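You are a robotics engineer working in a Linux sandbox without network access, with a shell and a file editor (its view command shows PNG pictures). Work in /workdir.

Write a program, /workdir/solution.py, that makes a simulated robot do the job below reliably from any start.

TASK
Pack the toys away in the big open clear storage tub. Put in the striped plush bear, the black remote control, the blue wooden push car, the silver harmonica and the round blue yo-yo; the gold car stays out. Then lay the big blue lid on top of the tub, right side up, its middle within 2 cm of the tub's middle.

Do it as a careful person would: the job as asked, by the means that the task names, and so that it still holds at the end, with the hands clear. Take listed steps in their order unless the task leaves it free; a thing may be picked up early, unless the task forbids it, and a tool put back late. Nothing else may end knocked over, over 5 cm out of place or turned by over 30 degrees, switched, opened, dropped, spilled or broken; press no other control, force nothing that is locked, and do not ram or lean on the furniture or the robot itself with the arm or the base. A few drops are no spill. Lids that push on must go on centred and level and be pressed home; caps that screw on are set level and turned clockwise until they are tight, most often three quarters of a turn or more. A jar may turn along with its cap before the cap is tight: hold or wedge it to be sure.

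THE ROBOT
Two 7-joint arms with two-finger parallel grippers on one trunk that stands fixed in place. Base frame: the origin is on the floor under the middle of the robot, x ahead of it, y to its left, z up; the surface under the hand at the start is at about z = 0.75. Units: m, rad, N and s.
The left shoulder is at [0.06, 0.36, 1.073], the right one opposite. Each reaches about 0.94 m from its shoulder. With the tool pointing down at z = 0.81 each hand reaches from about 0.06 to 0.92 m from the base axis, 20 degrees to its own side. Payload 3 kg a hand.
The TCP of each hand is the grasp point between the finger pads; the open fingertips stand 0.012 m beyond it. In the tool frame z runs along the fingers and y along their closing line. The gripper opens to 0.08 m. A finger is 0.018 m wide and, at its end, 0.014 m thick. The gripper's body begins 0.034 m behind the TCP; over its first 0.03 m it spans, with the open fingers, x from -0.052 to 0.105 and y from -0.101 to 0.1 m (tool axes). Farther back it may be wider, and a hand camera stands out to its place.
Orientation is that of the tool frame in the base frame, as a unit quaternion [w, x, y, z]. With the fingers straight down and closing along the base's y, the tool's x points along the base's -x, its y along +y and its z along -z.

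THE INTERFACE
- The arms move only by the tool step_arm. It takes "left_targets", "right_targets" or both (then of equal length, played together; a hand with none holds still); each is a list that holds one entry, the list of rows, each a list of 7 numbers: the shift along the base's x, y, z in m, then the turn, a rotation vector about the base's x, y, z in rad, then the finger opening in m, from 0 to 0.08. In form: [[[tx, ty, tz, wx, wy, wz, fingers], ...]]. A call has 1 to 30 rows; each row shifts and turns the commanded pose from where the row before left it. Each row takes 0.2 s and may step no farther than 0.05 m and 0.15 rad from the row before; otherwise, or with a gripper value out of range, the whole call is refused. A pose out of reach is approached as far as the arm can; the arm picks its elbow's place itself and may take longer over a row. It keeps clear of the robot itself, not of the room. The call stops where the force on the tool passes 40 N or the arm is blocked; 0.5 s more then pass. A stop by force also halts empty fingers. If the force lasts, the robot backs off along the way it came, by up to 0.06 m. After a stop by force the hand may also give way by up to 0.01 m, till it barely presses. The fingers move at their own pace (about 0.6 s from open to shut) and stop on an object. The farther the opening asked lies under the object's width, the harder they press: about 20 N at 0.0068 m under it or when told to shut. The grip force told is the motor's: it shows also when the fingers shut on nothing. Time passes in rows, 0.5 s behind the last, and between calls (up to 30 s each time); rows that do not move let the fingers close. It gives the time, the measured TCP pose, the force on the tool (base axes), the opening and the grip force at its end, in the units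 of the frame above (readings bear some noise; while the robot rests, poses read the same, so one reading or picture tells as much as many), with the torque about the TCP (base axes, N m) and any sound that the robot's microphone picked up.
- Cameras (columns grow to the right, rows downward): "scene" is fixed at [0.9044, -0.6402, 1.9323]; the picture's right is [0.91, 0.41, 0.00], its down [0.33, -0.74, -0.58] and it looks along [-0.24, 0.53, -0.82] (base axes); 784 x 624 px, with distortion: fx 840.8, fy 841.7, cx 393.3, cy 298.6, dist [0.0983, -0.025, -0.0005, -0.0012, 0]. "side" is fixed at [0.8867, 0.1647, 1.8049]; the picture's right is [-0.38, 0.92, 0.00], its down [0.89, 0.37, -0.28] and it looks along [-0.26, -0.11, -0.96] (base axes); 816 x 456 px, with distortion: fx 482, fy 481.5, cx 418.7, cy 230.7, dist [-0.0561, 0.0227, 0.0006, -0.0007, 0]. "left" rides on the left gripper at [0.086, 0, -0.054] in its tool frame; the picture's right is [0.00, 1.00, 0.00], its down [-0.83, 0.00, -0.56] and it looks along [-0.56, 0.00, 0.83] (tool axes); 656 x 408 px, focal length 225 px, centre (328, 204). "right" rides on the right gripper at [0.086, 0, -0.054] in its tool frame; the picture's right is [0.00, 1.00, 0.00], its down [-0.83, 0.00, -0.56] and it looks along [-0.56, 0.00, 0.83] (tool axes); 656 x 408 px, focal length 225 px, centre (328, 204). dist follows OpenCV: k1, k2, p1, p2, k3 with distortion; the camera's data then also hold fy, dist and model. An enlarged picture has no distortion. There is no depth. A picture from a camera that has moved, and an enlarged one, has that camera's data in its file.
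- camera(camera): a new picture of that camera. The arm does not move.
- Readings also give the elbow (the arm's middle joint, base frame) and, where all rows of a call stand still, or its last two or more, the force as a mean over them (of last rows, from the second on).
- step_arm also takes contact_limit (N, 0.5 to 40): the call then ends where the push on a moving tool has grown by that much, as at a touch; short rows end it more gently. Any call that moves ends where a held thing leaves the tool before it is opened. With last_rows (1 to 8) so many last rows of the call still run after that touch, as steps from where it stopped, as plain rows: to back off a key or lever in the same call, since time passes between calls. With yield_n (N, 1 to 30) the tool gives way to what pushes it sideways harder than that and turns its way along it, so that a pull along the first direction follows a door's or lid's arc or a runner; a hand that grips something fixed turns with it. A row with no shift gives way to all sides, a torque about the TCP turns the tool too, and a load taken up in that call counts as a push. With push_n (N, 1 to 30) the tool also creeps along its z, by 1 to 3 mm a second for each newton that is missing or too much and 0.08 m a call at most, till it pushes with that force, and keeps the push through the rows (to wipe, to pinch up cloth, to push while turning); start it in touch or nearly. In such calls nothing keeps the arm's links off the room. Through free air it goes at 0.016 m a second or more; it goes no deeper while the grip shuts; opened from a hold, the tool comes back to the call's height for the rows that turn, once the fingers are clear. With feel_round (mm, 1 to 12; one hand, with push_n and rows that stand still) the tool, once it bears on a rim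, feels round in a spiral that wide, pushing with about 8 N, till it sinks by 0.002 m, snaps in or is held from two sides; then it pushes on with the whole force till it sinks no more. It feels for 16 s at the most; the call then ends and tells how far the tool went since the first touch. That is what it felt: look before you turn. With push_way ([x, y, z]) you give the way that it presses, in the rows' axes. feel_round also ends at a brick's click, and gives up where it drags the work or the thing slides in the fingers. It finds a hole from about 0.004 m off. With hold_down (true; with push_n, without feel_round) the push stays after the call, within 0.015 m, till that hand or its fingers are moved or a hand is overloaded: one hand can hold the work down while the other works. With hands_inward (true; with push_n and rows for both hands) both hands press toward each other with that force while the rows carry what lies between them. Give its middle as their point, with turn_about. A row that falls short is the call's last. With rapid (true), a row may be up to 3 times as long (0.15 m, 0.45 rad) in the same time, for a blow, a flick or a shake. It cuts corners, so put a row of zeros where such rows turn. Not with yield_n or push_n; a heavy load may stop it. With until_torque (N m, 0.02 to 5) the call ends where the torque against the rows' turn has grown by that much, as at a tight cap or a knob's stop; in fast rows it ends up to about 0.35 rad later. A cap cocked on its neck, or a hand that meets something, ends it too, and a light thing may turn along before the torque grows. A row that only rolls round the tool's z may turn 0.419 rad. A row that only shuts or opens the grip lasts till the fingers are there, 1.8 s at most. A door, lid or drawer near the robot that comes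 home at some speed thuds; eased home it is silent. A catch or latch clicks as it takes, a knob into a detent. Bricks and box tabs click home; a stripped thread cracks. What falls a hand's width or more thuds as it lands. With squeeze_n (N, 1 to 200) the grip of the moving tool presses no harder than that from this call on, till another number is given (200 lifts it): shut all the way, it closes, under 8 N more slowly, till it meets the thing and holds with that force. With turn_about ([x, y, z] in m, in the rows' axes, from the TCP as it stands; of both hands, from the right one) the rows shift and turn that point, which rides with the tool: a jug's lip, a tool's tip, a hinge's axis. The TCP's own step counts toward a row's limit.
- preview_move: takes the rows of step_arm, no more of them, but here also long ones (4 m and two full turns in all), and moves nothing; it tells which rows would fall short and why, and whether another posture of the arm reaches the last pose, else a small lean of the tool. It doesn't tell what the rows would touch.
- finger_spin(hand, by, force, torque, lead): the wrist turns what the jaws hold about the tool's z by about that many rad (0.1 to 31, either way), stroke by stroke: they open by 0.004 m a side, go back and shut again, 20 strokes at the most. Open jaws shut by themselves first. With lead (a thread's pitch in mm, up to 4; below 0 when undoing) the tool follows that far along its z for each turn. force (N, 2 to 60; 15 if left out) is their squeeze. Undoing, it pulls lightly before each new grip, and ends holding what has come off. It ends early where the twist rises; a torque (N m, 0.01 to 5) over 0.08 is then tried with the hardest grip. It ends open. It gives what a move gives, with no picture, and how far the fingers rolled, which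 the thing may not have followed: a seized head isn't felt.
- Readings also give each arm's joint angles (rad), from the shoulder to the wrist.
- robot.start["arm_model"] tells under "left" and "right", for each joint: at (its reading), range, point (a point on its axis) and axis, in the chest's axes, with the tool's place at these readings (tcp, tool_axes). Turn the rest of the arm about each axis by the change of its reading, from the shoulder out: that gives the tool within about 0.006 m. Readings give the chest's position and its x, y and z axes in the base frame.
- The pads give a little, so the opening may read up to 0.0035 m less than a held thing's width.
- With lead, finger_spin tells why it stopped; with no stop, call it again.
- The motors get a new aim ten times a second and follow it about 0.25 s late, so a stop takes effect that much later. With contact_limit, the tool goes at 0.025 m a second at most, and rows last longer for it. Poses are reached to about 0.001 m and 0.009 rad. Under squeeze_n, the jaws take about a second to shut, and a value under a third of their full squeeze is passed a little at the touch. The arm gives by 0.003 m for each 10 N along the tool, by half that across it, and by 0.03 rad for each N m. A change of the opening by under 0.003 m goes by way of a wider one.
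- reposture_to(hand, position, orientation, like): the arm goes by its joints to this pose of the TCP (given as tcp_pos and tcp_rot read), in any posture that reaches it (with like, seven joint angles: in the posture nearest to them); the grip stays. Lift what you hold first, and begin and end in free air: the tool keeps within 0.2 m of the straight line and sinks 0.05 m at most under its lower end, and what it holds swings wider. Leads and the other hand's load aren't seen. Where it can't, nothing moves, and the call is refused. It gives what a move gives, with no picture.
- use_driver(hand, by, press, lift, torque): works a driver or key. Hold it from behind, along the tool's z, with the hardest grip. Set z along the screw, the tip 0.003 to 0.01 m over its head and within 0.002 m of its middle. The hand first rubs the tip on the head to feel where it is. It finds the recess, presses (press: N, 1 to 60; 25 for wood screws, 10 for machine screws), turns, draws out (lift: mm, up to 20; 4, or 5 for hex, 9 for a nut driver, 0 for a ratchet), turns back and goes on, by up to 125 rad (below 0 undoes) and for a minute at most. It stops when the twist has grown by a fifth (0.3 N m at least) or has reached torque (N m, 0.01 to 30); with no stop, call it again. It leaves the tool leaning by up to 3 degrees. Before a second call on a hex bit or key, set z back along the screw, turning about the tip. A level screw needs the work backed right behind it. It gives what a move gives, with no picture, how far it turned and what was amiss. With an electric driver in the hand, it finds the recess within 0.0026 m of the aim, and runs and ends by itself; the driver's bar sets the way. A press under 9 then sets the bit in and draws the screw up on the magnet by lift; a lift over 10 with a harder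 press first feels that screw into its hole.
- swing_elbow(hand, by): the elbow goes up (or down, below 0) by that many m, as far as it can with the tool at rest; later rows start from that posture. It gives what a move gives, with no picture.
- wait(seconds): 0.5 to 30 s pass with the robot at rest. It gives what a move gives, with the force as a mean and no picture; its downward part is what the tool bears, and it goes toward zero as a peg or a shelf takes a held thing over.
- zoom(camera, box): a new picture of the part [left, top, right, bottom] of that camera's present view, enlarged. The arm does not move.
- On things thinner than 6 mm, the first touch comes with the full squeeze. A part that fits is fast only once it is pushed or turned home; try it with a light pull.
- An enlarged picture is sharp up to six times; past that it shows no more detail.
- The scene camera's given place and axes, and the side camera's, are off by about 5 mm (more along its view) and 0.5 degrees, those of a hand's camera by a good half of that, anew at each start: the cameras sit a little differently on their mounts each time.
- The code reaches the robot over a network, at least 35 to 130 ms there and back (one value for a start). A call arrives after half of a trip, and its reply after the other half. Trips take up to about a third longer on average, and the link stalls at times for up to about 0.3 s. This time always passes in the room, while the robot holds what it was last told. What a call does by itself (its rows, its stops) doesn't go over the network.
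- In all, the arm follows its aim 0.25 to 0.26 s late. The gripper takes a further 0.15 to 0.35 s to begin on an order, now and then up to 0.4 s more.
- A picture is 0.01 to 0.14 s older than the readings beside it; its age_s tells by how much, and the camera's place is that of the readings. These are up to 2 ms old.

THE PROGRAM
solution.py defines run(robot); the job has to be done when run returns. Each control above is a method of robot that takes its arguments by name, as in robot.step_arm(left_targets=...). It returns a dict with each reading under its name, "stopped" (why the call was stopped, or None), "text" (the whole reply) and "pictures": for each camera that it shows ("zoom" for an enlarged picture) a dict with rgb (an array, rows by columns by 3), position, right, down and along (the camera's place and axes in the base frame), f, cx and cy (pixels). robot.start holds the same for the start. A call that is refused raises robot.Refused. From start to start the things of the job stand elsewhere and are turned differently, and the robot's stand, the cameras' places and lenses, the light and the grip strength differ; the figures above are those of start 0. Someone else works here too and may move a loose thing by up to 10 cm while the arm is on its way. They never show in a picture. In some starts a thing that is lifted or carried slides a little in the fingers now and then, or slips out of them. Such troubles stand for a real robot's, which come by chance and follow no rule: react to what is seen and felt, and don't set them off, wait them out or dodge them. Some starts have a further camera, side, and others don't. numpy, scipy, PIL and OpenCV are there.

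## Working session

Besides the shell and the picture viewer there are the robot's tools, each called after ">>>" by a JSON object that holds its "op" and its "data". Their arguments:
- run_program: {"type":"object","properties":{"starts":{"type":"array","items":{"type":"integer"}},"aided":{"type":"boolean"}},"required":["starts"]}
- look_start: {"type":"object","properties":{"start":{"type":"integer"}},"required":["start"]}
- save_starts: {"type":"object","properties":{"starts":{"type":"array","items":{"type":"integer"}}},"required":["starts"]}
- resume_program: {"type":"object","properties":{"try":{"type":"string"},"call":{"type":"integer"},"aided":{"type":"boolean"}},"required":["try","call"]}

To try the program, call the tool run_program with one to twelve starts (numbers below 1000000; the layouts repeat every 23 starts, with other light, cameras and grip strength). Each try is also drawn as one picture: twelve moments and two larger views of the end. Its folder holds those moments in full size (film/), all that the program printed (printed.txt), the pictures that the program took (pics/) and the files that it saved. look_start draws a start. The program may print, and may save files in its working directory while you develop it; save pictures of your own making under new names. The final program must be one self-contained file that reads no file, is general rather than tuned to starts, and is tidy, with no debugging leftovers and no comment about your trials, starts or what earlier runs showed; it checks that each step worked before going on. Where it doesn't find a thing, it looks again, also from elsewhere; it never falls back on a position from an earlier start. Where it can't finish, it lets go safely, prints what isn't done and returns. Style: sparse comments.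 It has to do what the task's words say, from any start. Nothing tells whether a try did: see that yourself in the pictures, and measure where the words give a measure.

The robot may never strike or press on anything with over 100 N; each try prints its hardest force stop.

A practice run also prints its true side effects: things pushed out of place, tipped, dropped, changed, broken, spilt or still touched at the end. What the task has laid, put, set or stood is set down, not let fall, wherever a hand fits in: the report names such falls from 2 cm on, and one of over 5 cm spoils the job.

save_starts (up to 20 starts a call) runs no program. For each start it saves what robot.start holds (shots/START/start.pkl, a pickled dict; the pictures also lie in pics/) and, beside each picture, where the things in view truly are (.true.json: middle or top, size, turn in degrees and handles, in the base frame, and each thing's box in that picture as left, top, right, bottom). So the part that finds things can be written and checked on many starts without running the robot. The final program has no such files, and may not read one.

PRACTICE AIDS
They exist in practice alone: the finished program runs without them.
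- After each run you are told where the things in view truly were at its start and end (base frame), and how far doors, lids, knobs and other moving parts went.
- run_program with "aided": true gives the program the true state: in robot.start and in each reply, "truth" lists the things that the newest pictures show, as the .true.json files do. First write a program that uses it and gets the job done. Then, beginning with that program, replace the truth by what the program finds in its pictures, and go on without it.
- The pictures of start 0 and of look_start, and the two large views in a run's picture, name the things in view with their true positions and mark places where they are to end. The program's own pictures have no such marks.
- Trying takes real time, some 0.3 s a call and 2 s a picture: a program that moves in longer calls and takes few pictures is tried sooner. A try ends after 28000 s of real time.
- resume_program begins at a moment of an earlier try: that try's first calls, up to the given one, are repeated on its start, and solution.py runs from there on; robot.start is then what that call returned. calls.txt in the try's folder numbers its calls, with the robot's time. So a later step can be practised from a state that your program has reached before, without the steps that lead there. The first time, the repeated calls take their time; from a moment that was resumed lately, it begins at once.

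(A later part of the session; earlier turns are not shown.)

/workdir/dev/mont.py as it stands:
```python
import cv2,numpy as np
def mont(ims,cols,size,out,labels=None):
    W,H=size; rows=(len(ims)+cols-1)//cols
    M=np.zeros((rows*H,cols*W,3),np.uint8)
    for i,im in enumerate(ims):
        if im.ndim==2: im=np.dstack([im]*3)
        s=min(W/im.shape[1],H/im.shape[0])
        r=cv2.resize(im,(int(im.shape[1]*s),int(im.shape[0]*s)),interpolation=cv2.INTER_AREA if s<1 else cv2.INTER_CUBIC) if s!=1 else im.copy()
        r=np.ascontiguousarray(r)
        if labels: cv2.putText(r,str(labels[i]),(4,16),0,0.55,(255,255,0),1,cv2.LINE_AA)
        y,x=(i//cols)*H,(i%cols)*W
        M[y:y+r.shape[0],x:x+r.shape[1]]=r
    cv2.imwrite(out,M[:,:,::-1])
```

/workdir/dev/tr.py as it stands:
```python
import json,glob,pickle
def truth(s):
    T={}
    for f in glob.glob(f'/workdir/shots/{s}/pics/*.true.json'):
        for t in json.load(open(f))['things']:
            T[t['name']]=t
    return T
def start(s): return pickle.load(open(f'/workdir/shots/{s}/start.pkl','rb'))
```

View /workdir/v/sc1.jpg

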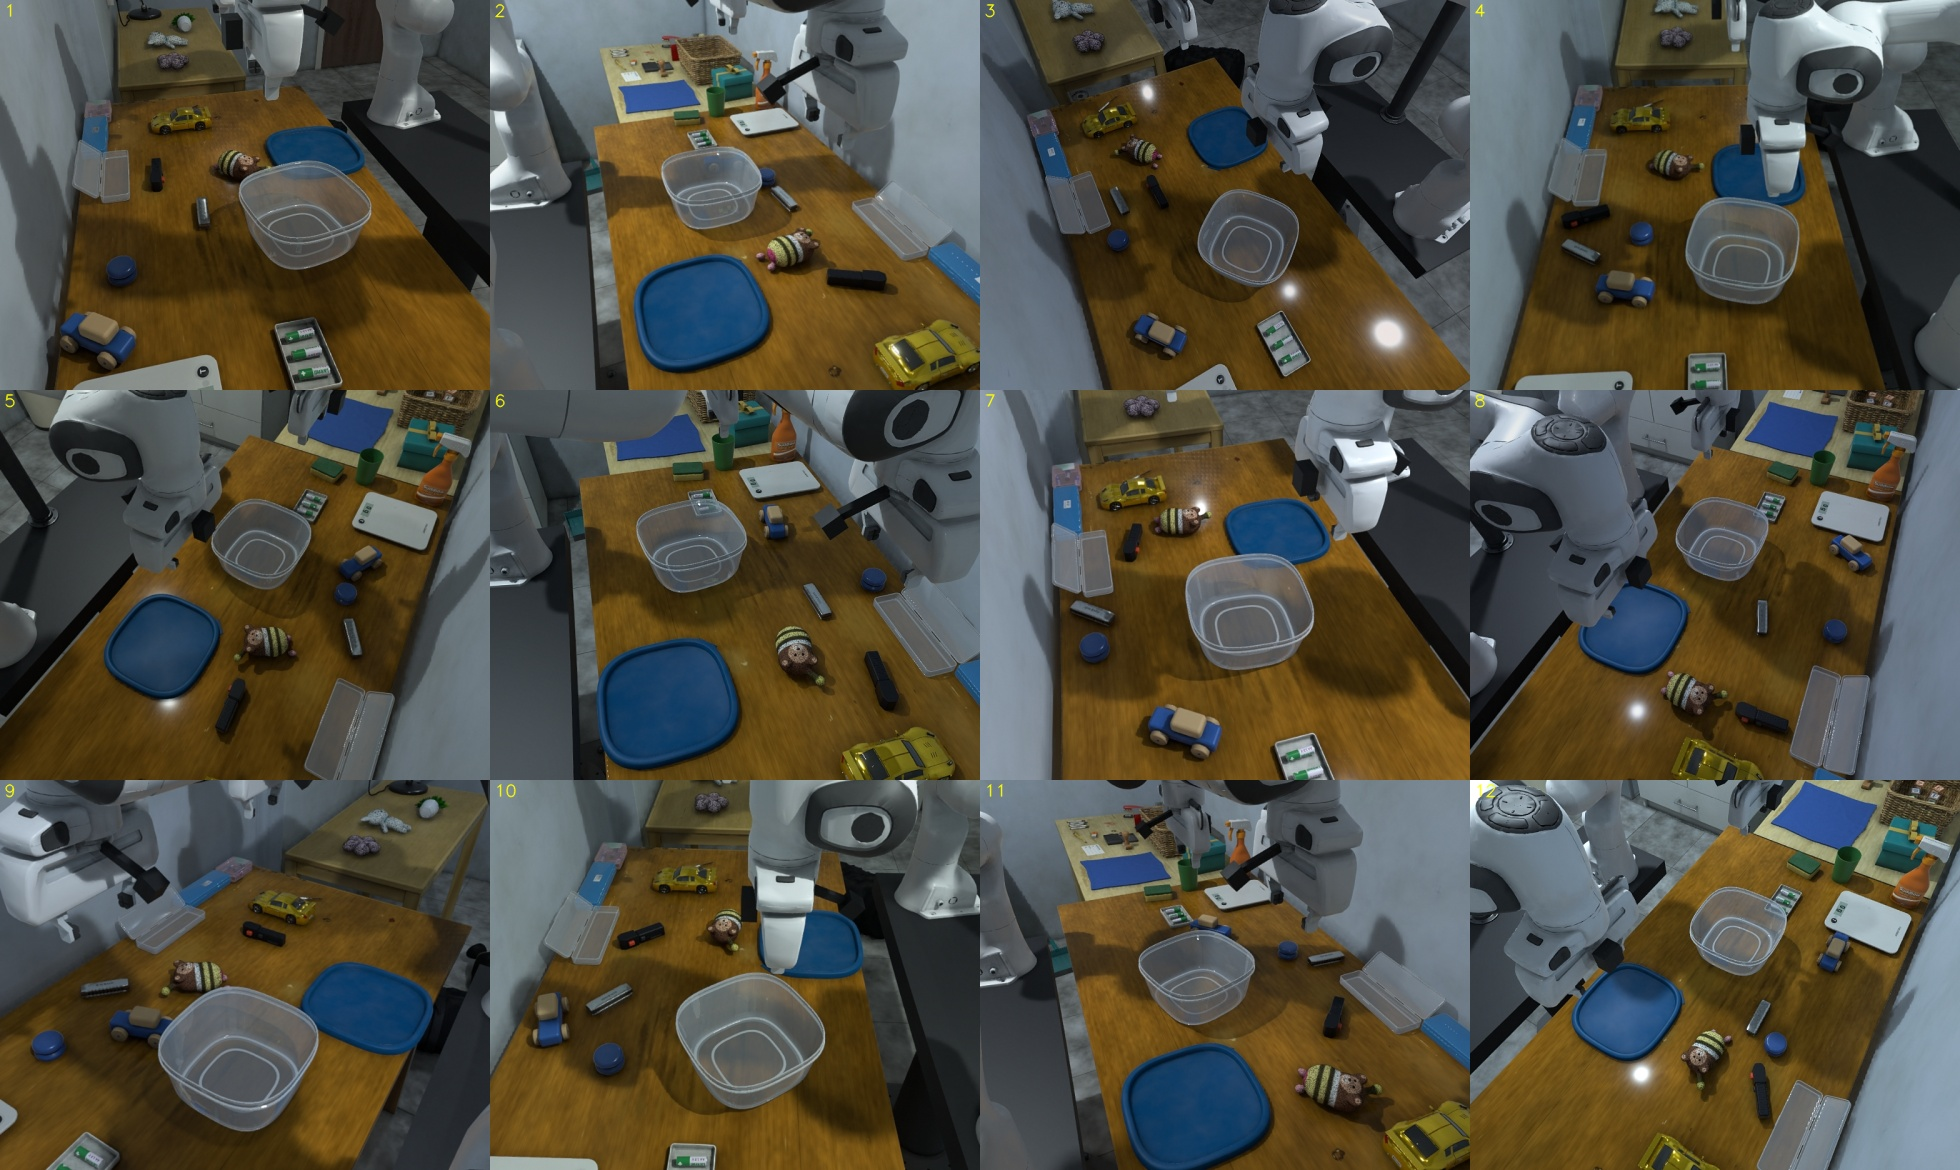

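View /workdir/v/sd1.jpg

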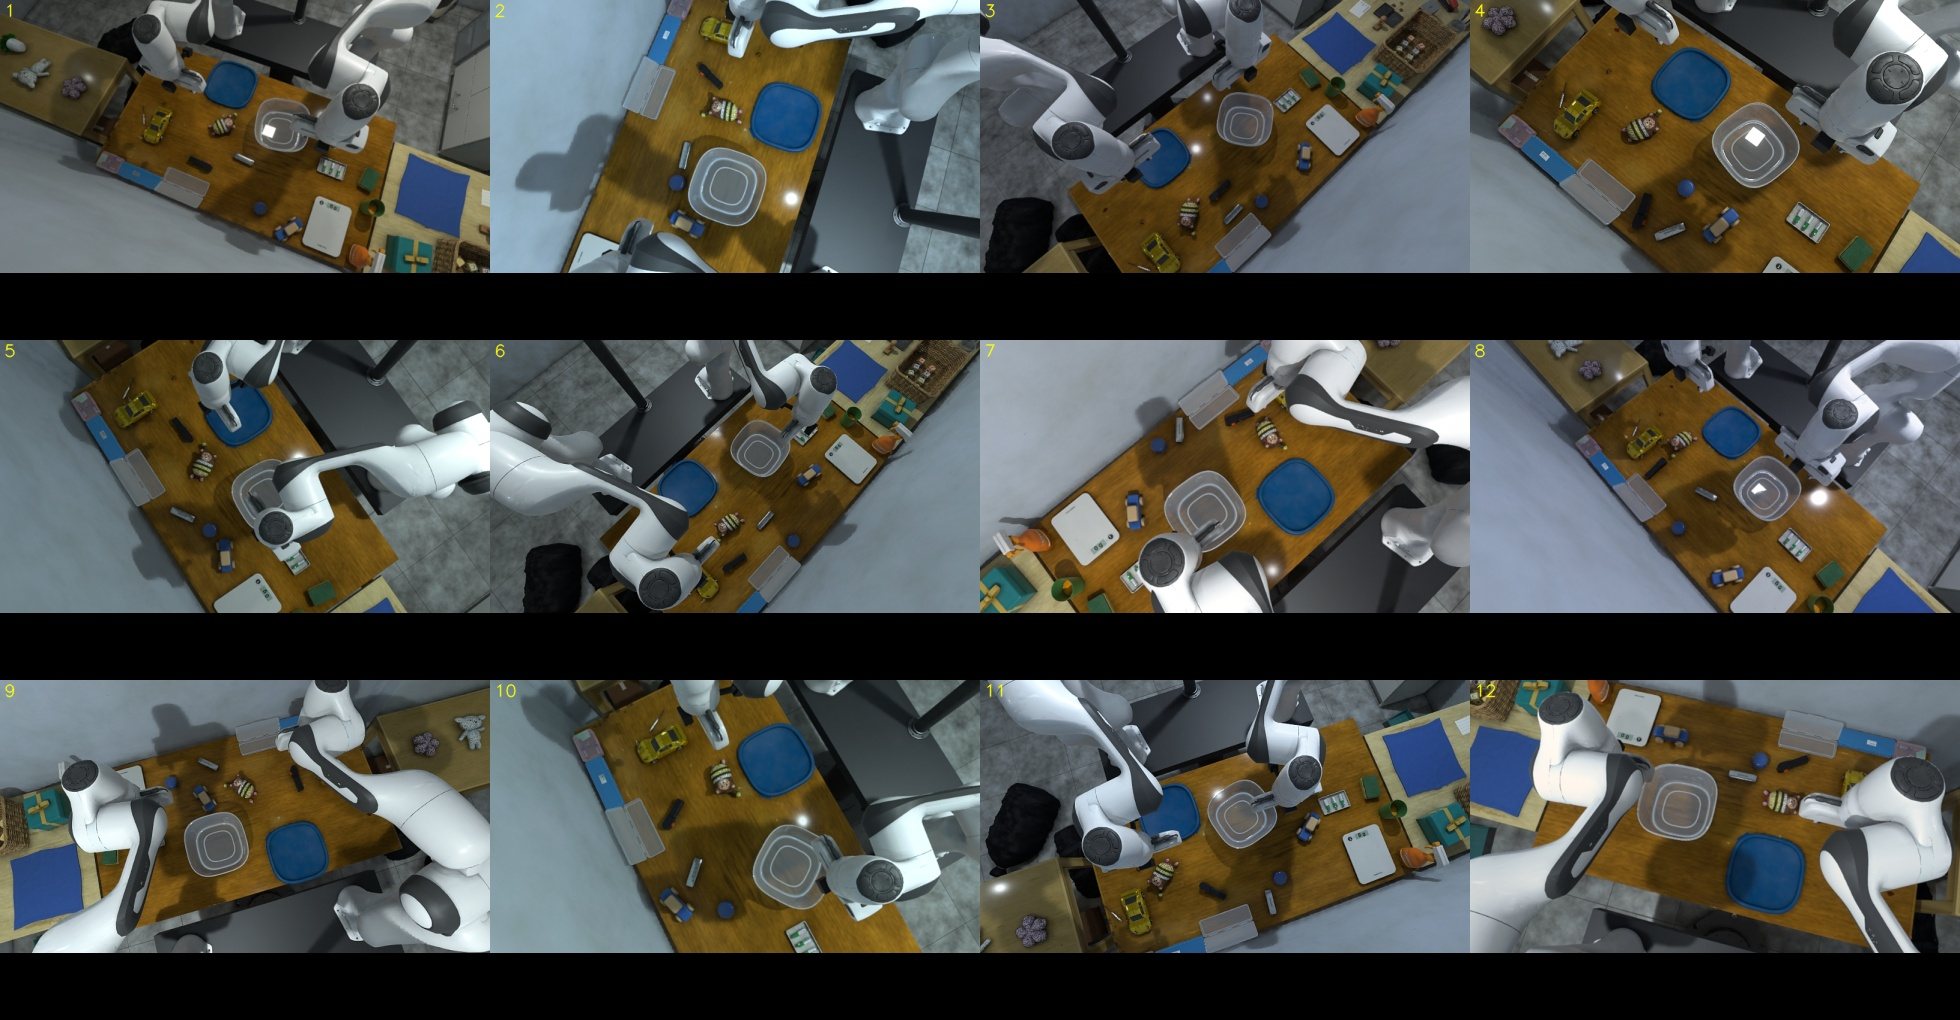

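View /workdir/v/r1.jpg

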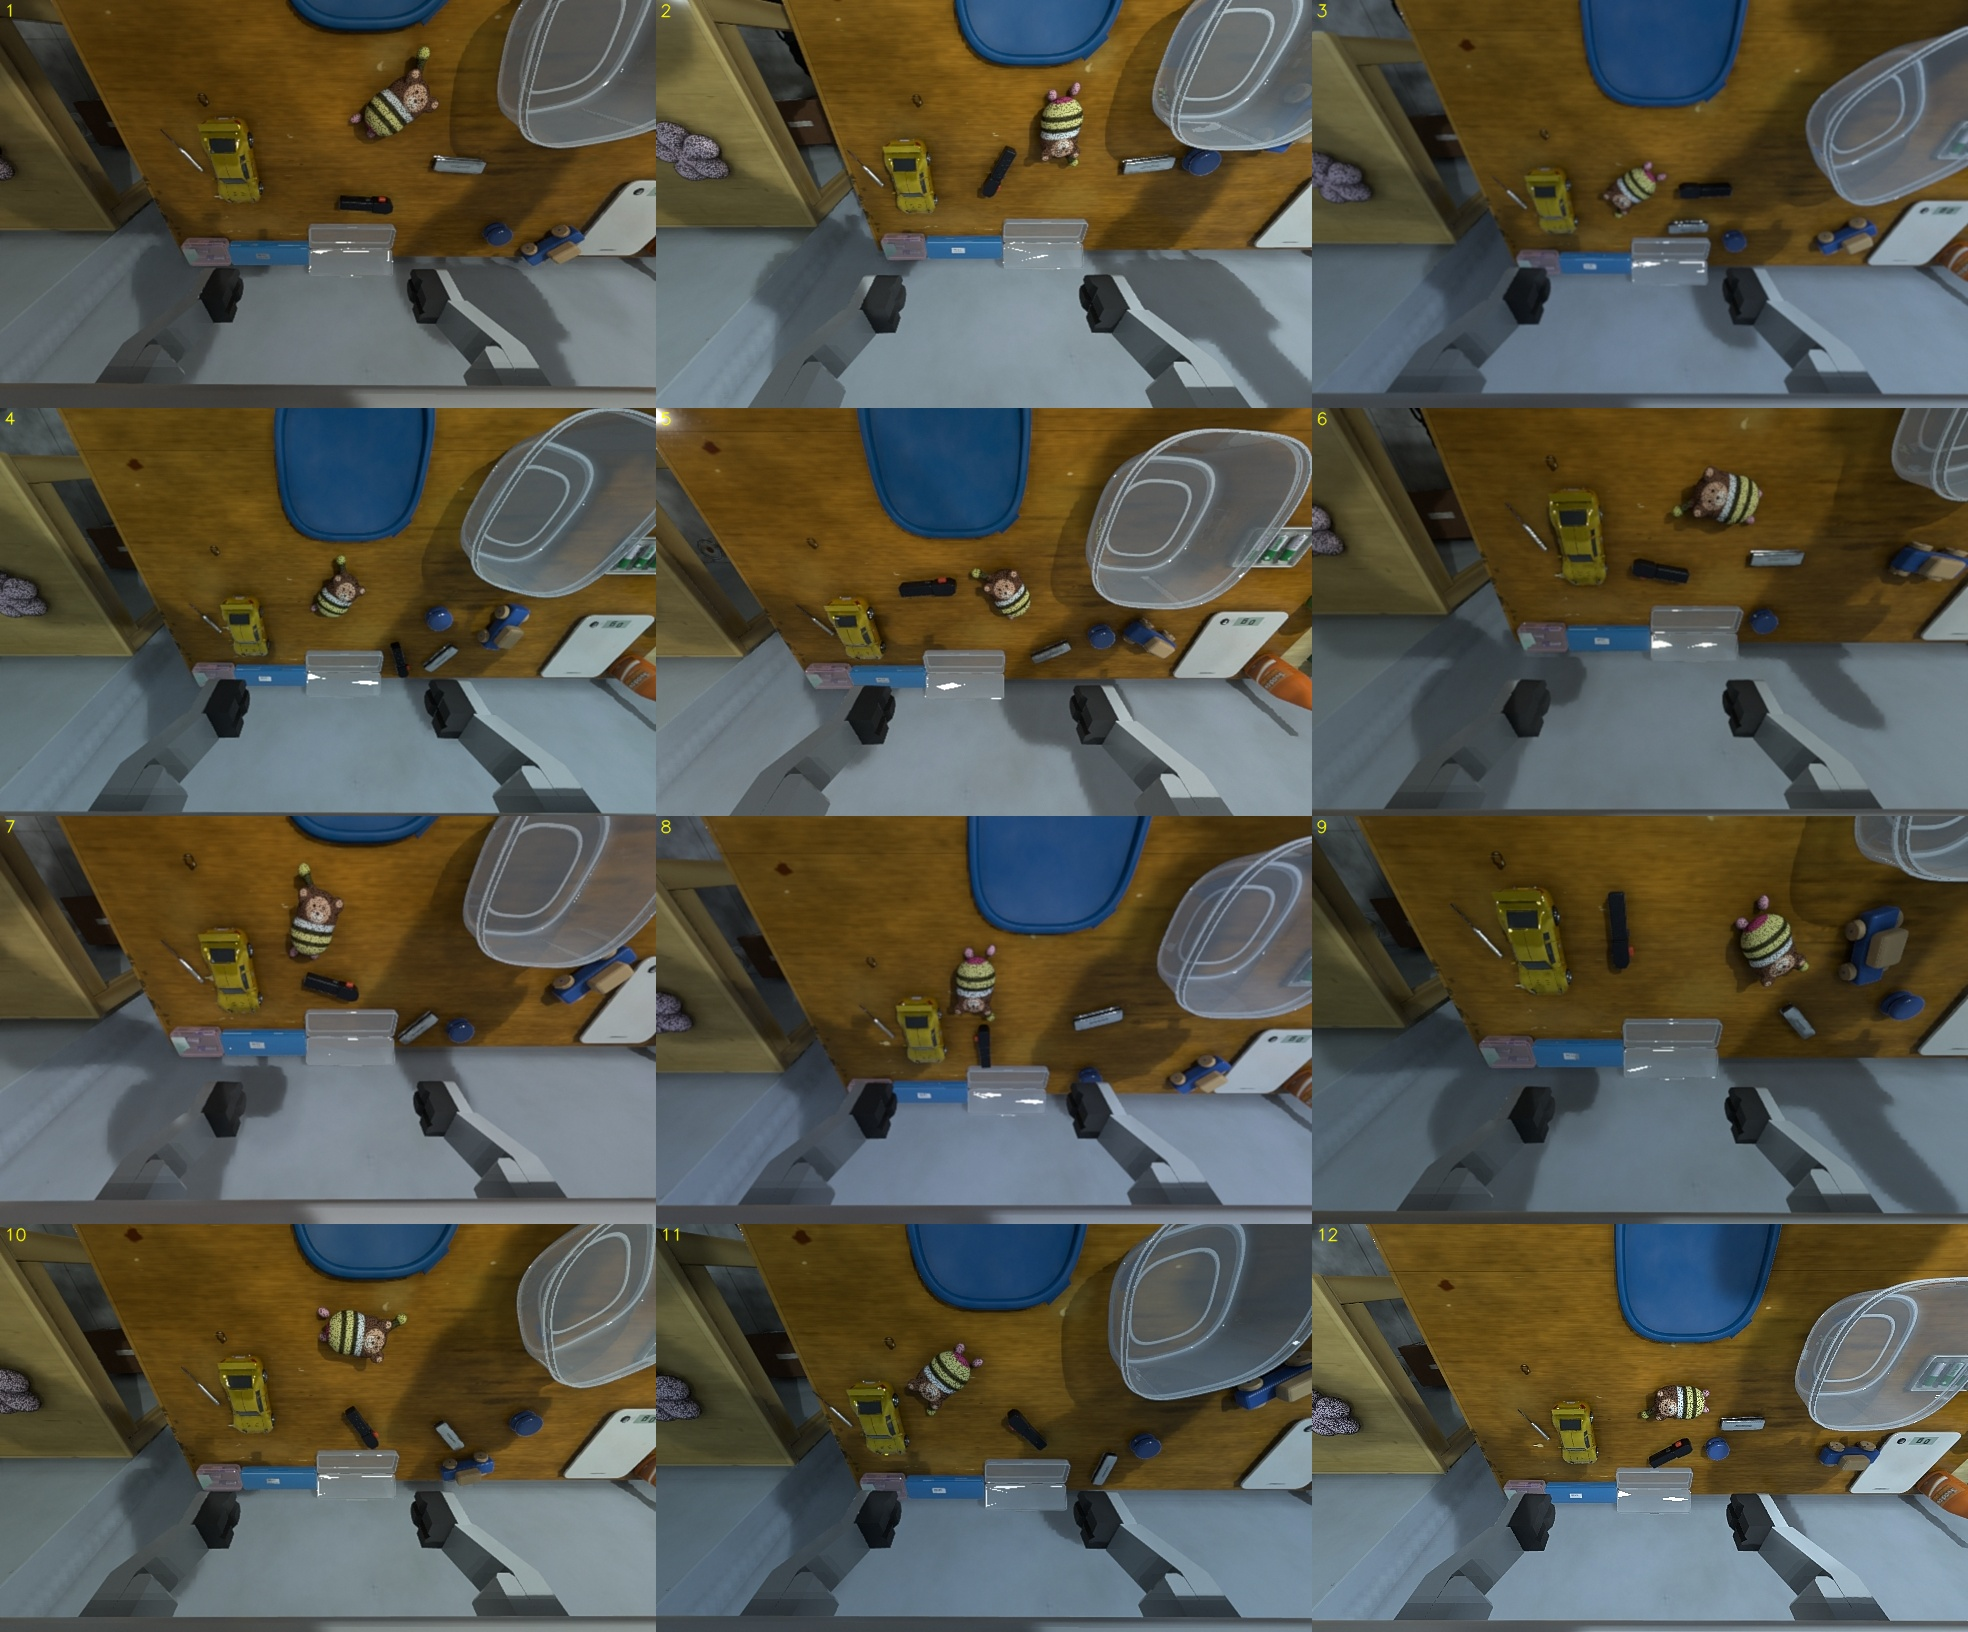

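```bash
cd /workdir
cat > dev/base.py <<'E'
import numpy as np, cv2, pickle
from scipy.spatial.transform import Rotation as Rot
DOWN=np.diag([-1.,1,-1])
def Rz(a): return Rot.from_rotvec([0,0,a]).as_matrix()
def Ry(a): return Rot.from_rotvec([0,a,0]).as_matrix()
def Rx(a): return Rot.from_rotvec([a,0,0]).as_matrix()
CAMP=np.array([0.086,0,-0.054]); CAMT=np.arcsin(0.5623)
class B:
    def __init__(s,robot):
        s.r=robot; s.last=robot.start; s.w={h:min(0.08,robot.start[h+'_width']) if robot.start[h+'_gripper_force']<3 else 0. for h in('left','right')}; s.T={}; s.upd(robot.start); s.shots=[]
    def upd(s,o):
        if 'left_tcp_pos' in o: s.last=o
        t=o.get('truth')
        if t:
            for x in (t['things'] if isinstance(t,dict) else t): s.T[x['name']]=x
        return o
    def pose(s,h):
        q=s.last[h+'_tcp_rot']; return np.array(s.last[h+'_tcp_pos']),Rot.from_quat([q[1],q[2],q[3],q[0]]).as_matrix()
    def rows(s,h,p,R,n):
        p0,R0=s.pose(h); p=p0 if p is None else np.array(p); R=R0 if R is None else R
        d=p-p0; w=Rot.from_matrix(R@R0.T).as_rotvec()
        return d,w
    def move(s,h,p=None,R=None,w=None,step=0.04,**k):
        return s.move2({h:(p,R,w)},step=step,**k)
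    def move2(s,tg,step=0.04,astep=0.14,**k):
        D={}
        for h,(p,R,w) in tg.items():
            if w is not None: s.w[h]=w
            D[h]=s.rows(h,p,R,0)
        n=max(1,*[int(np.ceil(max(np.linalg.norm(d)/step,np.linalg.norm(w)/astep))) for d,w in D.values()])
        left=n
        while left>0:
            m=min(30,left); left-=m
            o=s.upd(s.r.step_arm(**{h+'_targets':[[[*map(float,d/n),*map(float,w/n),float(s.w[h])]]*m] for h,(d,w) in D.items()},**k))
            if o['stopped']: print('  stopped:',o['stopped']); break
        for h,(p,R,w) in tg.items():
            if p is not None and np.linalg.norm(s.pose(h)[0]-p)>0.004: print('  short',h,np.round(s.pose(h)[0]-p,4))
        return o
    def say(s,tag,hs=('left','right')):
        o=s.last
        for h in ([hs] if isinstance(hs,str) else hs): print(tag,h,'t',o['clock'],'p',o[h+'_tcp_pos'],'F',o[h+'_contact_force'],'M',o[h+'_moment'],'w',o[h+'_width'],'g',o[h+'_gripper_force'])
    def campose(s,c,yaw,pitch):
        # camera at c; pitch 0 = straight down, positive = toward heading yaw
        R=Rz(yaw)@Ry(CAMT-pitch)@DOWN
        return np.array(c)-R@CAMP,R
    def shot(s,cam,tag,box=None):
        o=s.upd(s.r.camera(camera=cam) if box is None else s.r.zoom(camera=cam,box=[int(v) for v in box]))
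        p=o['pictures']['zoom' if box is not None else cam]
        s.shots.append(dict(tag=tag,cam=cam,pic=p,truth=dict(s.T),poses={h:s.pose(h) for h in s.w},widths={h:s.last[h+'_width'] for h in s.w}))
        return p
    def zoomat(s,cam,tag,pic,P,r):
        d=np.array(P)-pic['position']; z=d@pic['along']; u=pic['cx']+pic['f']*(d@pic['right'])/z; v=pic['cy']+pic['f']*(d@pic['down'])/z
        H,W=pic['rgb'].shape[:2]; hv=pic['f']*r/z; hu=hv*W/H
        return s.shot(cam,tag,[max(0,u-hu),max(0,v-hv),min(W,u+hu),min(H,v+hv)])
    def save(s): pickle.dump(s.shots,open('shots.pkl','wb'))
E
cat > dev/e1.py <<'E'
def run(robot):
    b=B(robot); T=b.T
    print(type(robot.start['truth']))
    def view(h,name,tag,yaw,pitch,dist,r,off=(0,0,0)):
        P=np.array(T[name]['centre'])+off
        c=P-dist*np.array([np.cos(yaw)*np.sin(pitch),np.sin(yaw)*np.sin(pitch),-np.cos(pitch)])
        o=b.move(h,*b.campose(c,yaw,pitch))
        p=b.shot(h,tag)
        if r: b.zoomat(h,tag+'_z',p,P,r)
        return o
    o=view('right','blue tub lid','lid',0,0,0.35,0.15)
    print(o['text'],list(o['pictures']),list(o))
    view('right','striped plush bear','bear',0,0,0.3,0.08)
    view('right','harmonica','harm',0,0.,0.3,0.06)
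    view('right','black remote control','rem',0,0.1,0.28,0.05)
    view('right','striped plush bear','bear_side',0,1.3,0.25,0.06)
    b.move('right',[0.45,-0.3,1.05],DOWN)
    view('right','blue tub lid','lid_side',1.57,1.2,0.2,0.03,off=(0,-0.12,0))
    b.move('right',[0.45,-0.3,1.05],DOWN)
    view('left','clear storage tub','tub',0,0,0.38,0.16)
    view('left','yo-yo','yoyo',0,0.1,0.28,0.05)
    view('left','blue wooden push car','car',0,0.1,0.28,0.075)
    b.move('left',[0.45,0.15,1.05],DOWN)
    view('left','clear storage tub','tub_side',np.radians(-21),1.35,0.33,0.1)
    b.move('left',[0.45,0.15,1.05],DOWN)
    b.move('left',*b.campose([0.45,0.15,1.1],-np.pi/2,np.pi/2))
    for i,yaw in enumerate((0,np.pi/2,-np.pi/2)):
        b.move('right',[0.45,-0.3,1.05],Rz(yaw)@DOWN,w=0.08 if i<2 else 0.03)
        p=b.shot('left','hand%d'%i); b.zoomat('left','hand%d_z'%i,p,[0.45,-0.3,1.14],0.12)
    b.move('right',[0.45,-0.3,1.05],DOWN,w=0.08)
    b.move('right',[0.45,-0.25,1.1],Rx(np.pi/2)@DOWN,w=0.08)
    p=b.shot('left','hand3'); b.zoomat('left','hand3_z',p,[0.45,-0.3,1.1],0.12)
    print(robot.preview_move(right_targets=[[[0.6,0,-0.2,0,0,0,0.08]]]))
    for n,r in(('blue wooden push car',0.07),('yo-yo',0.07),('black remote control',0.07)):
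        for c in('scene','side'): b.zoomat(c,n+c,robot.start['pictures'][c],T[n]['centre'],r)
    b.save()
E
cat dev/base.py dev/e1.py > solution.py
```

```text
(no output)
```

>>> {"op": "run_program", "data": {"starts": [0], "aided": true}}

```text
start 0: the program ran to its end; ended at 57 s after 55 calls; force stops 0; side effects: none; picture: runs/003_start0/film.png
truly, at the start (base frame, m): striped plush bear middle [0.68, -0.143, 0.78]; clear storage tub middle [0.562, 0.225, 0.804], turned 159.0 degrees; blue wooden push car middle [0.812, 0.374, 0.785], turned -168.0 degrees; black remote control middle [0.772, -0.191, 0.765], turned 111.0 degrees; yo-yo middle [0.771, 0.215, 0.768], turned -81.0 degrees; harmonica middle [0.697, 0.013, 0.76], turned -14.0 degrees; blue tub lid middle [0.42, -0.098, 0.757], turned -90.0 degrees; black reverse key middle [0.786, -0.188, 0.766], slid to -0.0 (shut 0.0, open 0.002); left car door middle [0.77, -0.306, 0.779], turned to 0.0 degrees (shut 0.0, open 60.0); orange forward key middle [0.799, -0.216, 0.767], slid to -0.0 (shut 0.0, open 0.002); rear axle middle [0.713, -0.34, 0.765], turned to -0.0 degrees (shut 0.0, open 360.0); battery middle [0.61, 0.435, 0.761], turned 3.0 degrees; gold toy car middle [0.765, -0.339, 0.781], turned -89.0 degrees; battery middle [0.61, 0.47, 0.761], turned 0.0 degrees; right car door middle [0.771, -0.373, 0.779], turned to 0.0 degrees (shut 0.0, open 60.0); left front wheel middle [0.817, -0.302, 0.765], turned to 0.0 degrees (shut 0.0, open 360.0)
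truly, at the end (base frame, m): striped plush bear middle [0.68, -0.143, 0.78]; clear storage tub middle [0.562, 0.225, 0.804], turned 159.0 degrees; blue wooden push car middle [0.812, 0.374, 0.785], turned -168.0 degrees; black remote control middle [0.772, -0.191, 0.765], turned 111.0 degrees; yo-yo middle [0.771, 0.215, 0.768], turned -81.0 degrees; harmonica middle [0.697, 0.013, 0.76], turned -14.0 degrees; blue tub lid middle [0.42, -0.098, 0.757], turned -90.0 degrees; rear axle middle [0.713, -0.34, 0.765], turned to -0.0 degrees (shut 0.0, open 360.0)
truly, parts that move: black reverse key slides from 0 (shut) to 2 (open) mm: -0 at the start, -0 to -0 on the way, -0 at the end; left car door turns from 0 (shut) to 60 (open) degrees: 0 at the start, 0 to 0 on the way, 0 at the end; orange forward key slides from 0 (shut) to 2 (open) mm: -0 at the start, -0 to -0 on the way, -0 at the end; rear axle turns from 0 (shut) to 360 (open) degrees: -0 at the start, -0 to -0 on the way, -0 at the end; right car door turns from 0 (shut) to 60 (open) degrees: 0 at the start, 0 to 0 on the way, 0 at the end; left front wheel turns from 0 (shut) to 360 (open) degrees: 0 at the start, 0 to 0 on the way, 0 at the end; front push car wheels turns from 0 (shut) to 360 (open) degrees: 0 at the start, 0 to 0 on the way, 0 at the end; clear pencil case lid turns from 0 (shut) to 110 (open) degrees: 134.7 at the start, 134.7 to 134.7 on the way, 134.7 at the end
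_elbow: [0.1831, -0.3049, 1.3655]
right joints allow a turn about the tool's z of: [1.571, -4.014]
chest position: [-0.0001, -0.0001, 1.073]
chest axes: [[1.0, 0.0001, 0.0], [-0.0001, 1.0, 0.0], [0.0, 0.0, 1.0]] [] ['stopped', 'text', 'clock', 'left_tcp_pos', 'left_tcp_rot', 'left_contact_force', 'left_moment', 'left_width', 'left_gripper_force', 'left_joint angles', 'left_elbow', 'right_tcp_pos', 'right_tcp_rot', 'right_contact_force', 'right_moment', 'right_width', 'right_gripper_force', 'right_joint angles', 'right_elbow', "right joints allow a turn about the tool's z of", 'chest position', 'chest axes', 'truth', 'pictures']
  short right [-0.0282  0.0032  0.004 ]
  short right [-0.046  -0.1492  0.0223]
  short right [-0.1011  0.0529  0.0332]
  short left [-0.073   0.0041  0.0499]
  short left [-0.1129 -0.1521  0.0321]
  short left [-0.0405  0.0628 -0.0639]
  short left [-0.01    0.0362 -0.0379]
{'stopped': None, 'text': 'right hand would fall short: row 1 (row 1: the arm is stretched; short by 0.206 m and 0.0 rad; no clear posture reaches the last pose from here)', 'right hand would fall short': 'row 1 (row 1: the arm is stretched; short by 0.206 m and 0.0 rad; no clear posture reaches the last pose from here)', 'truth': [{'name': 'striped plush bear', 'centre': [0.68, -0.143, 0.78], 'corners': [[0.719, -0.219, 0.779], [0.703, -0.093, 0.779], [0.662, -0.076, 0.761], [0.645, -0.189, 0.802]], 'top_z': 0.815}, {'name': 'clear storage tub', 'centre': [0.562, 0.225, 0.804], 'size': [0.241, 0.241, 0.108], 'yaw': 159.0, 'tilt': 0, 'foot_top_z': [0.75, 0.858]}, {'name': 'blue wooden push car', 'centre': [0.812, 0.374, 0.785], 'size': [0.125, 0.04, 0.053], 'yaw': -168.0, 'tilt': 0, 'foot_top_z': [0.759, 0.812]}, {'name': 'black remote control', 'centre': [0.772, -0.191, 0.765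], 'size': [0.118, 0.03, 0.031], 'yaw': 111.0, 'tilt': 0, 'foot_top_z': [0.75, 0.781]}, {'name': 'yo-yo', 'centre': [0.771, 0.215, 0.768], 'size': [0.055, 0.055, 0.036], 'yaw': -81.0, 'tilt': 0, 'foot_top_z': [0.75, 0.786]}, {'name': 'harmonica', 'centre': [0.697, 0.013, 0.76], 'size': [0.102, 0.028, 0.021], 'yaw': -14.0, 'tilt': 0, 'foot_top_z': [0.75, 0.771]}, {'name': 'blue tub lid', 'centre': [0.42, -0.098, 0.757], 'size': [0.257, 0.257, 0.014], 'yaw': -90.0, 'tilt': 0, 'foot_top_z': [0.75, 0.764]}, {'name': 'rear axle', 'centre': [0.713, -0.34, 0.765], 'moves': 'turns', 'axis': [-0.02, 1.0, 0.0], 'pivot': [0.713, -0.34, 0.765], 'now': -0.0, 'shut_open': [0.0, 360.0]}], 'pictures': {}}
```

```bash
cd /workdir; ls runs/003_start0 runs/003_start0/*/ | head -80; head -c 1500 runs/003_start0/calls.txt; python3 - <<'E'
import sys,pickle; sys.path.insert(0,'dev')
from mont import *
S=pickle.load(open('runs/003_start0/shots.pkl','rb'))
for s in S: print(s['tag'],s['pic']['rgb'].shape,s['pic']['f'])
Z=[s for s in S if s['tag'].endswith('_z')]
mont([s['pic']['rgb'] for s in Z],3,(656,408),'v/a.jpg',[s['tag'] for s in Z])
E
```

```text
runs/003_start0:
calls.txt
film
film.png
pics
printed.txt
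shots.pkl
solution.py

runs/003_start0/film/:
00_0s.png
01_6s.png
02_11s.png
03_17s.png
04_22s.png
05_29s.png
06_34s.png
07_39s.png
08_44s.png
09_50s.png
10_56s.png
11_57s.png

runs/003_start0/pics/:
000_left.json
000_left.png
000_right.json
000_right.png
000_scene.json
000_scene.png
000_side.json
000_side.png
002_right.json
002_right.png
003_zoom.json
003_zoom.png
005_right.json
005_right.png
006_zoom.json
006_zoom.png
009_right.json
009_right.png
010_zoom.json
010_zoom.png
012_right.json
012_right.png
013_zoom.json
013_zoom.png
016_right.json
016_right.png
017_zoom.json
017_zoom.png
021_right.json
021_right.png
022_zoom.json
022_zoom.png
026_left.json
026_left.png
027_zoom.json
027_zoom.png
029_left.json
029_left.png
030_zoom.json
030_zoom.png
032_left.json
032_left.png
033_zoom.json
033_zoom.png
037_left.json
037_left.png
039_zoom.json
039_zoom.png
044_left.json
044_left.png
045_zoom.json
045_zoom.png
047_left.json
047_left.png
049_zoom.json
049_zoom.png
1 1.9 s step_arm
2 2.0 s camera
3 2.2 s zoom
4 4.7 s step_arm
5 4.8 s camera
6 4.9 s zoom
7 5.7 s step_arm
8 5.8 s camera
9 6.0 s zoom
10 6.8 s step_arm
11 6.9 s camera
12 7.0 s zoom
13 11.3 s step_arm
14 11.4 s camera
15 11.5 s zoom
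16 14.0 s step_arm
17 17.0 s step_arm
18 17.1 s camera
19 17.2 s zoom
20 20.4 s step_arm
21 22.1 s step_arm
22 22.2 s camera
23 22.4 s zoom
24 24.2 s step_arm
25 24.4 s camera
26 24.5 s zoom
27 25.3 s step_arm
28 25.4 s camera
29 25.6 s zoom
30 29.1 s step_arm
31 34.1 s step_arm
32 34.2 s camera
33 34.4 s zoom
34 36.9 s step_arm
35 39.3 s step_arm
36 40.9 s step_arm
37 41.0 s camera
38 41.2 s zoom
39 44.2 s step_arm
40 44.4 s camera
41 44.5 s zoom
42 49.7 s step_arm
43 49.8 s camera
44 50.0 s zoom
45 53.0 s step_arm
46 56.0 s step_arm
47 56.1 s camera
48 56.3 s zoom
49 56.4 s preview_move
50 56.5 s zoom
51 56.6 s zoom
52 56.9 s zoom
53 57.0 s zoom
54 57.1 s zoom
55 57.3 s zoom
lid (408, 656, 3) 225.3
lid_z (408, 656, 3) 473.6
bear (408, 656, 3) 225.3
bear_z (408, 656, 3) 772.3
harm (408, 656, 3) 225.3
harm_z (408, 656, 3) 1094.1
rem (408, 656, 3) 225.3
rem_z (408, 656, 3) 1294.4
bear_side (408, 656, 3) 225.3
bear_side_z (408, 656, 3) 843.2
lid_side (408, 656, 3) 225.3
lid_side_z (408, 656, 3) 1368.2
tub (408, 656, 3) 225.3
tub_z (408, 656, 3) 483.7
yoyo (408, 656, 3) 225.3
yoyo_z (408, 656, 3) 1368.2
car (408, 656, 3) 225.3
car_z (408, 656, 3) 874.4
tub_side (408, 656, 3) 225.3
tub_side_z (408, 656, 3) 674.7
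hand0 (408, 656, 3) 225.3
hand0_z (408, 656, 3) 785.5
hand1 (408, 656, 3) 225.3
hand1_z (408, 656, 3) 786.0
hand2 (408, 656, 3) 225.3
hand2_z (408, 656, 3) 786.0
hand3 (408, 656, 3) 225.3
hand3_z (408, 656, 3) 794.5
blue wooden push carscene (630, 784, 3) 6720.7
blue wooden push carside (453, 816, 3) 3065.7
yo-yoscene (630, 784, 3) 6435.8
yo-yoside (453, 816, 3) 3263.8
black remote controlscene (630, 784, 3) 5467.6
black remote controlside (453, 816, 3) 3433.6
```

View /workdir/v/a.jpg

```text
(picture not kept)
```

```bash
cd /workdir; cp runs/003_start0/shots.pkl dev/e1.pkl; cat > dev/geo.py <<'E'
import numpy as np, cv2
def proj(pic,P):
    d=np.asarray(P,float)-pic['position']; z=d@pic['along']; x=d@pic['right']/z; y=d@pic['down']/z
    if pic.get('dist') is not None:
        k1,k2,p1,p2,k3=pic['dist']; r=x*x+y*y; s=1+r*(k1+r*(k2+r*k3))
        x,y=x*s+2*p1*x*y+p2*(r+2*x*x),y*s+p1*(r+2*y*y)+2*p2*x*y
    return np.stack([pic['cx']+pic['f']*x,pic['cy']+pic.get('fy',pic['f'])*y],-1)
def plane(pic,o,a,b,ra,rb,res,grid=0.01,gain=1.0):
    u=np.arange(ra[0],ra[1],res); v=np.arange(rb[0],rb[1],res)
    P=np.array(o)+u[None,:,None]*np.array(a)+v[:,None,None]*np.array(b)
    q=(proj(pic,P)-0.5).astype(np.float32)
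    im=cv2.remap(pic['rgb'],q[...,0],q[...,1],cv2.INTER_CUBIC)
    im=(255*(im/255.)**(1/gain)).astype(np.uint8)
    if grid:
        g=im.copy()
        for k in range(-100,100):
            x=int(round((k*grid-ra[0])/res)); y=int(round((k*grid-rb[0])/res)); c=(255,0,0) if k==0 else (255,255,0) if k%5==0 else (0,200,0)
            cv2.line(g,(x,0),(x,9999),c,1); cv2.line(g,(0,y),(9999,y),c,1)
        im=cv2.addWeighted(im,0.7,g,0.3,0)
    return im
E
python3 - <<'E'
import sys,pickle; sys.path.insert(0,'dev')
from mont import *; from geo import *
S={s['tag']:s for s in pickle.load(open('dev/e1.pkl','rb'))}
print({k:v for k,v in S['lid_z']['pic'].items() if k!='rgb'},{k:v for k,v in S['lid']['pic'].items() if k!='rgb'})
print({k:v for k,v in S['car_z']['pic'].items() if k!='rgb'},{k:v for k,v in S['car']['pic'].items() if k!='rgb'})
T=S['hand3']['truth']
def top(tag,name,z,r,gain=1.5):
    t=T[name]; a=np.radians(t.get('yaw',90)); c=t['centre']
    return plane(S[tag]['pic'],[c[0],c[1],z],[np.cos(a),np.sin(a),0],[np.sin(a),-np.cos(a),0],(-r,r),(-r,r),r/320,gain=gain)
ims=[top('tub_z','clear storage tub',0.858,0.14),top('tub_z','clear storage tub',0.752,0.14),top('lid_z','blue tub lid',0.762,0.14),top('bear_z','striped plush bear',0.783,0.1),top('rem_z','black remote control',0.775,0.08,2),top('blue wooden push carside','blue wooden push car',0.775,0.08)]
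for tag,ax,off in(('hand0_z',(0,2),(0,0,0)),('hand1_z',(1,2),(0,0,0)),('hand3_z',(1,0),(0,0,-0.045))):
    p,R=S[tag]['poses']['right']
    ims.append(plane(S[tag]['pic'],p+R@off,R[:,ax[0]],R[:,ax[1]],(-0.12,0.12),(-0.21,0.03) if ax[1]==2 else (-0.12,0.12),0.12/320,gain=1.8))
mont(ims,3,(640,640),'v/a.jpg',['tub rim','tub floor','lid','bear','remote','car','xz','yz','yx'])
E
```

```text
{'position': array([ 0.4194, -0.0969,  1.1065]), 'right': array([ 0.0036,  1.    , -0.002 ]), 'down': array([ 1.    , -0.0037, -0.0034]), 'along': array([-0.0034, -0.002 , -1.    ]), 'f': 473.6, 'cx': 330.1, 'cy': 201.9, 'age_s': 0.05} {'position': array([ 0.4195, -0.0966,  1.1061]), 'right': array([ 0.0035,  1.    , -0.0024]), 'down': array([ 1.    , -0.0035, -0.0041]), 'along': array([-0.0041, -0.0024, -1.    ]), 'f': 225.3, 'cx': 328.0, 'cy': 204.0, 'age_s': 0.043}
{'position': array([0.6741, 0.2221, 1.0972]), 'right': array([2.3e-03, 1.0e+00, 3.0e-04]), 'down': array([ 0.9979, -0.0023,  0.0656]), 'along': array([ 6.560e-02,  2.000e-04, -9.979e-01]), 'f': 874.4, 'cx': -85.4, 'cy': -112.4, 'age_s': 0.023} {'position': array([0.6741, 0.2221, 1.0972]), 'right': array([2.3e-03, 1.0e+00, 3.0e-04]), 'down': array([ 0.9979, -0.0023,  0.0656]), 'along': array([ 6.560e-02,  2.000e-04, -9.979e-01]), 'f': 225.3, 'cx': 328.0, 'cy': 204.0, 'age_s': 0.036}
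```

View /workdir/v/a.jpg

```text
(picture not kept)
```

```bash
cd /workdir
python3 - <<'E'
import sys; sys.path.insert(0,'dev')
from tr import *; import numpy as np
names=['clear storage tub','blue tub lid','striped plush bear','black remote control','blue wooden push car','harmonica','yo-yo']
for s in (0,23,1,24,20,21,22):
    T=truth(s); print(s,[(T[n]['centre'][:2],T[n].get('yaw')) for n in names])
for s in range(23):
    T=truth(s); out=[]
    for n in names:
        c=np.array(T[n]['centre'][:2]); d=[c-[0.06,y] for y in(0.36,-0.36)]; r=[np.linalg.norm(x) for x in d]; k=int(np.argmin(r))
        if 'tub' in n: out.append('%s L%.2f R%.2f'%(n[-3:],*r))
        elif r[k]>0.77:
            a=(T[n].get('yaw',0)-np.degrees(np.arctan2(d[k][1],d[k][0]))+90)%180-90
            out.append('%s %s %.3f a%d'%(n[-4:],'LR'[k],r[k],a))
        else:
            g=np.linalg.norm(c-T[names[0]]['centre'][:2])
            if g<0.24: out.append('[%s %.3f from tub]'%(n[-4:],g))
    print(s,' | '.join(out))
E
```

```text
0 [([0.562, 0.225], 159.0), ([0.42, -0.098], -90.0), ([0.68, -0.143], None), ([0.772, -0.191], 111.0), ([0.812, 0.374], -168.0), ([0.697, 0.013], -14.0), ([0.771, 0.215], -81.0)]
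23 [([0.562, 0.225], 159.0), ([0.42, -0.098], -90.0), ([0.68, -0.143], None), ([0.772, -0.191], 111.0), ([0.812, 0.374], -168.0), ([0.697, 0.013], -14.0), ([0.771, 0.215], -81.0)]
1 [([0.524, 0.132], -168.0), ([0.378, -0.19], -90.0), ([0.607, -0.129], None), ([0.816, -0.159], -94.0), ([0.939, 0.319], -37.0), ([0.723, 0.02], 86.0), ([0.902, 0.171], -148.0)]
24 [([0.524, 0.132], -168.0), ([0.378, -0.19], -90.0), ([0.607, -0.129], None), ([0.816, -0.159], -94.0), ([0.939, 0.319], -37.0), ([0.723, 0.02], 86.0), ([0.902, 0.171], -148.0)]
20 [([0.487, 0.186], 109.0), ([0.37, -0.167], -90.0), ([0.502, -0.37], None), ([0.713, -0.092], 3.0), ([0.852, 0.381], -1.0), ([0.691, 0.054], -64.0), ([0.875, 0.132], 96.0)]
21 [([0.543, 0.144], 106.0), ([0.37, -0.228], -90.0), ([0.607, -0.201], None), ([0.761, -0.229], -77.0), ([0.769, 0.291], -79.0), ([0.57, -0.076], 167.0), ([0.873, -0.006], 128.0)]
22 [([0.482, 0.014], -86.0), ([0.317, -0.29], -90.0), ([0.543, -0.238], None), ([0.703, -0.382], -25.0), ([0.639, 0.301], 84.0), ([0.772, -0.024], -100.0), ([0.918, -0.113], 62.0)]
0 tub L0.52 R0.77 | lid L0.58 R0.45 | [o-yo 0.209 from tub]
1 tub L0.52 R0.68 | lid L0.64 R0.36 | trol R 0.782 a71 |  car L 0.880 a-34 | [nica 0.228 from tub] | o-yo L 0.863 a44
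2 tub L0.50 R0.64 | lid L0.65 R0.35 | [ car 0.198 from tub] | [nica 0.196 from tub] | [o-yo 0.187 from tub]
3 tub L0.53 R0.77 | lid L0.65 R0.40 |  car L 0.805 a-48 | nica R 0.821 a74 | o-yo L 0.883 a3
4 tub L0.47 R0.64 | lid L0.65 R0.38 | trol R 0.863 a-1 | nica L 0.841 a-11
5 tub L0.49 R0.69 | lid L0.65 R0.39 | nica L 0.835 a-35
6 tub L0.43 R0.71 | lid L0.57 R0.35 | o-yo L 0.873 a-67
7 tub L0.55 R0.72 | lid L0.61 R0.41 | nica L 0.888 a-17 | o-yo L 0.856 a-54
8 tub L0.45 R0.73 | lid L0.55 R0.41 |  car L 0.787 a-32 | o-yo L 0.849 a-20
9 tub L0.46 R0.63 | lid L0.61 R0.32 | [ car 0.223 from tub] | nica L 0.823 a66
10 tub L0.48 R0.75 | lid L0.60 R0.39 | trol R 0.780 a17 |  car L 0.896 a-58 | nica L 0.820 a64
11 tub L0.55 R0.57 | lid L0.71 R0.32 | nica L 0.872 a17 | o-yo L 0.771 a40
12 tub L0.51 R0.83 | lid L0.54 R0.48 | trol R 0.825 a-77 | o-yo L 0.798 a72
13 tub L0.55 R0.70 | lid L0.60 R0.40 |  car L 0.848 a-58 | nica L 0.824 a58 | o-yo L 0.801 a-56
14 tub L0.47 R0.69 | lid L0.62 R0.36 | o-yo L 0.771 a20
15 tub L0.49 R0.75 | lid L0.57 R0.44 |  car L 0.891 a72 | [nica 0.200 from tub] | o-yo R 0.870 a66
16 tub L0.52 R0.74 | lid L0.67 R0.34 | [ car 0.221 from tub] | o-yo L 0.898 a-80
17 tub L0.51 R0.61 | lid L0.68 R0.33 | nica R 0.888 a-36 | o-yo L 0.854 a13
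18 tub L0.48 R0.63 | lid L0.65 R0.38 |  car L 0.850 a43 | nica L 0.874 a28
19 tub L0.46 R0.63 | lid L0.61 R0.32 | [ car 0.182 from tub] | o-yo R 0.868 a56
20 tub L0.46 R0.69 | lid L0.61 R0.37 |  car L 0.792 a-2 | o-yo L 0.846 a-68
21 tub L0.53 R0.70 | lid L0.66 R0.34 | [nica 0.222 from tub] | o-yo R 0.887 a-75
22 tub L0.55 R0.56 | lid L0.70 R0.27 | nica R 0.787 a54 | o-yo R 0.893 a45
```

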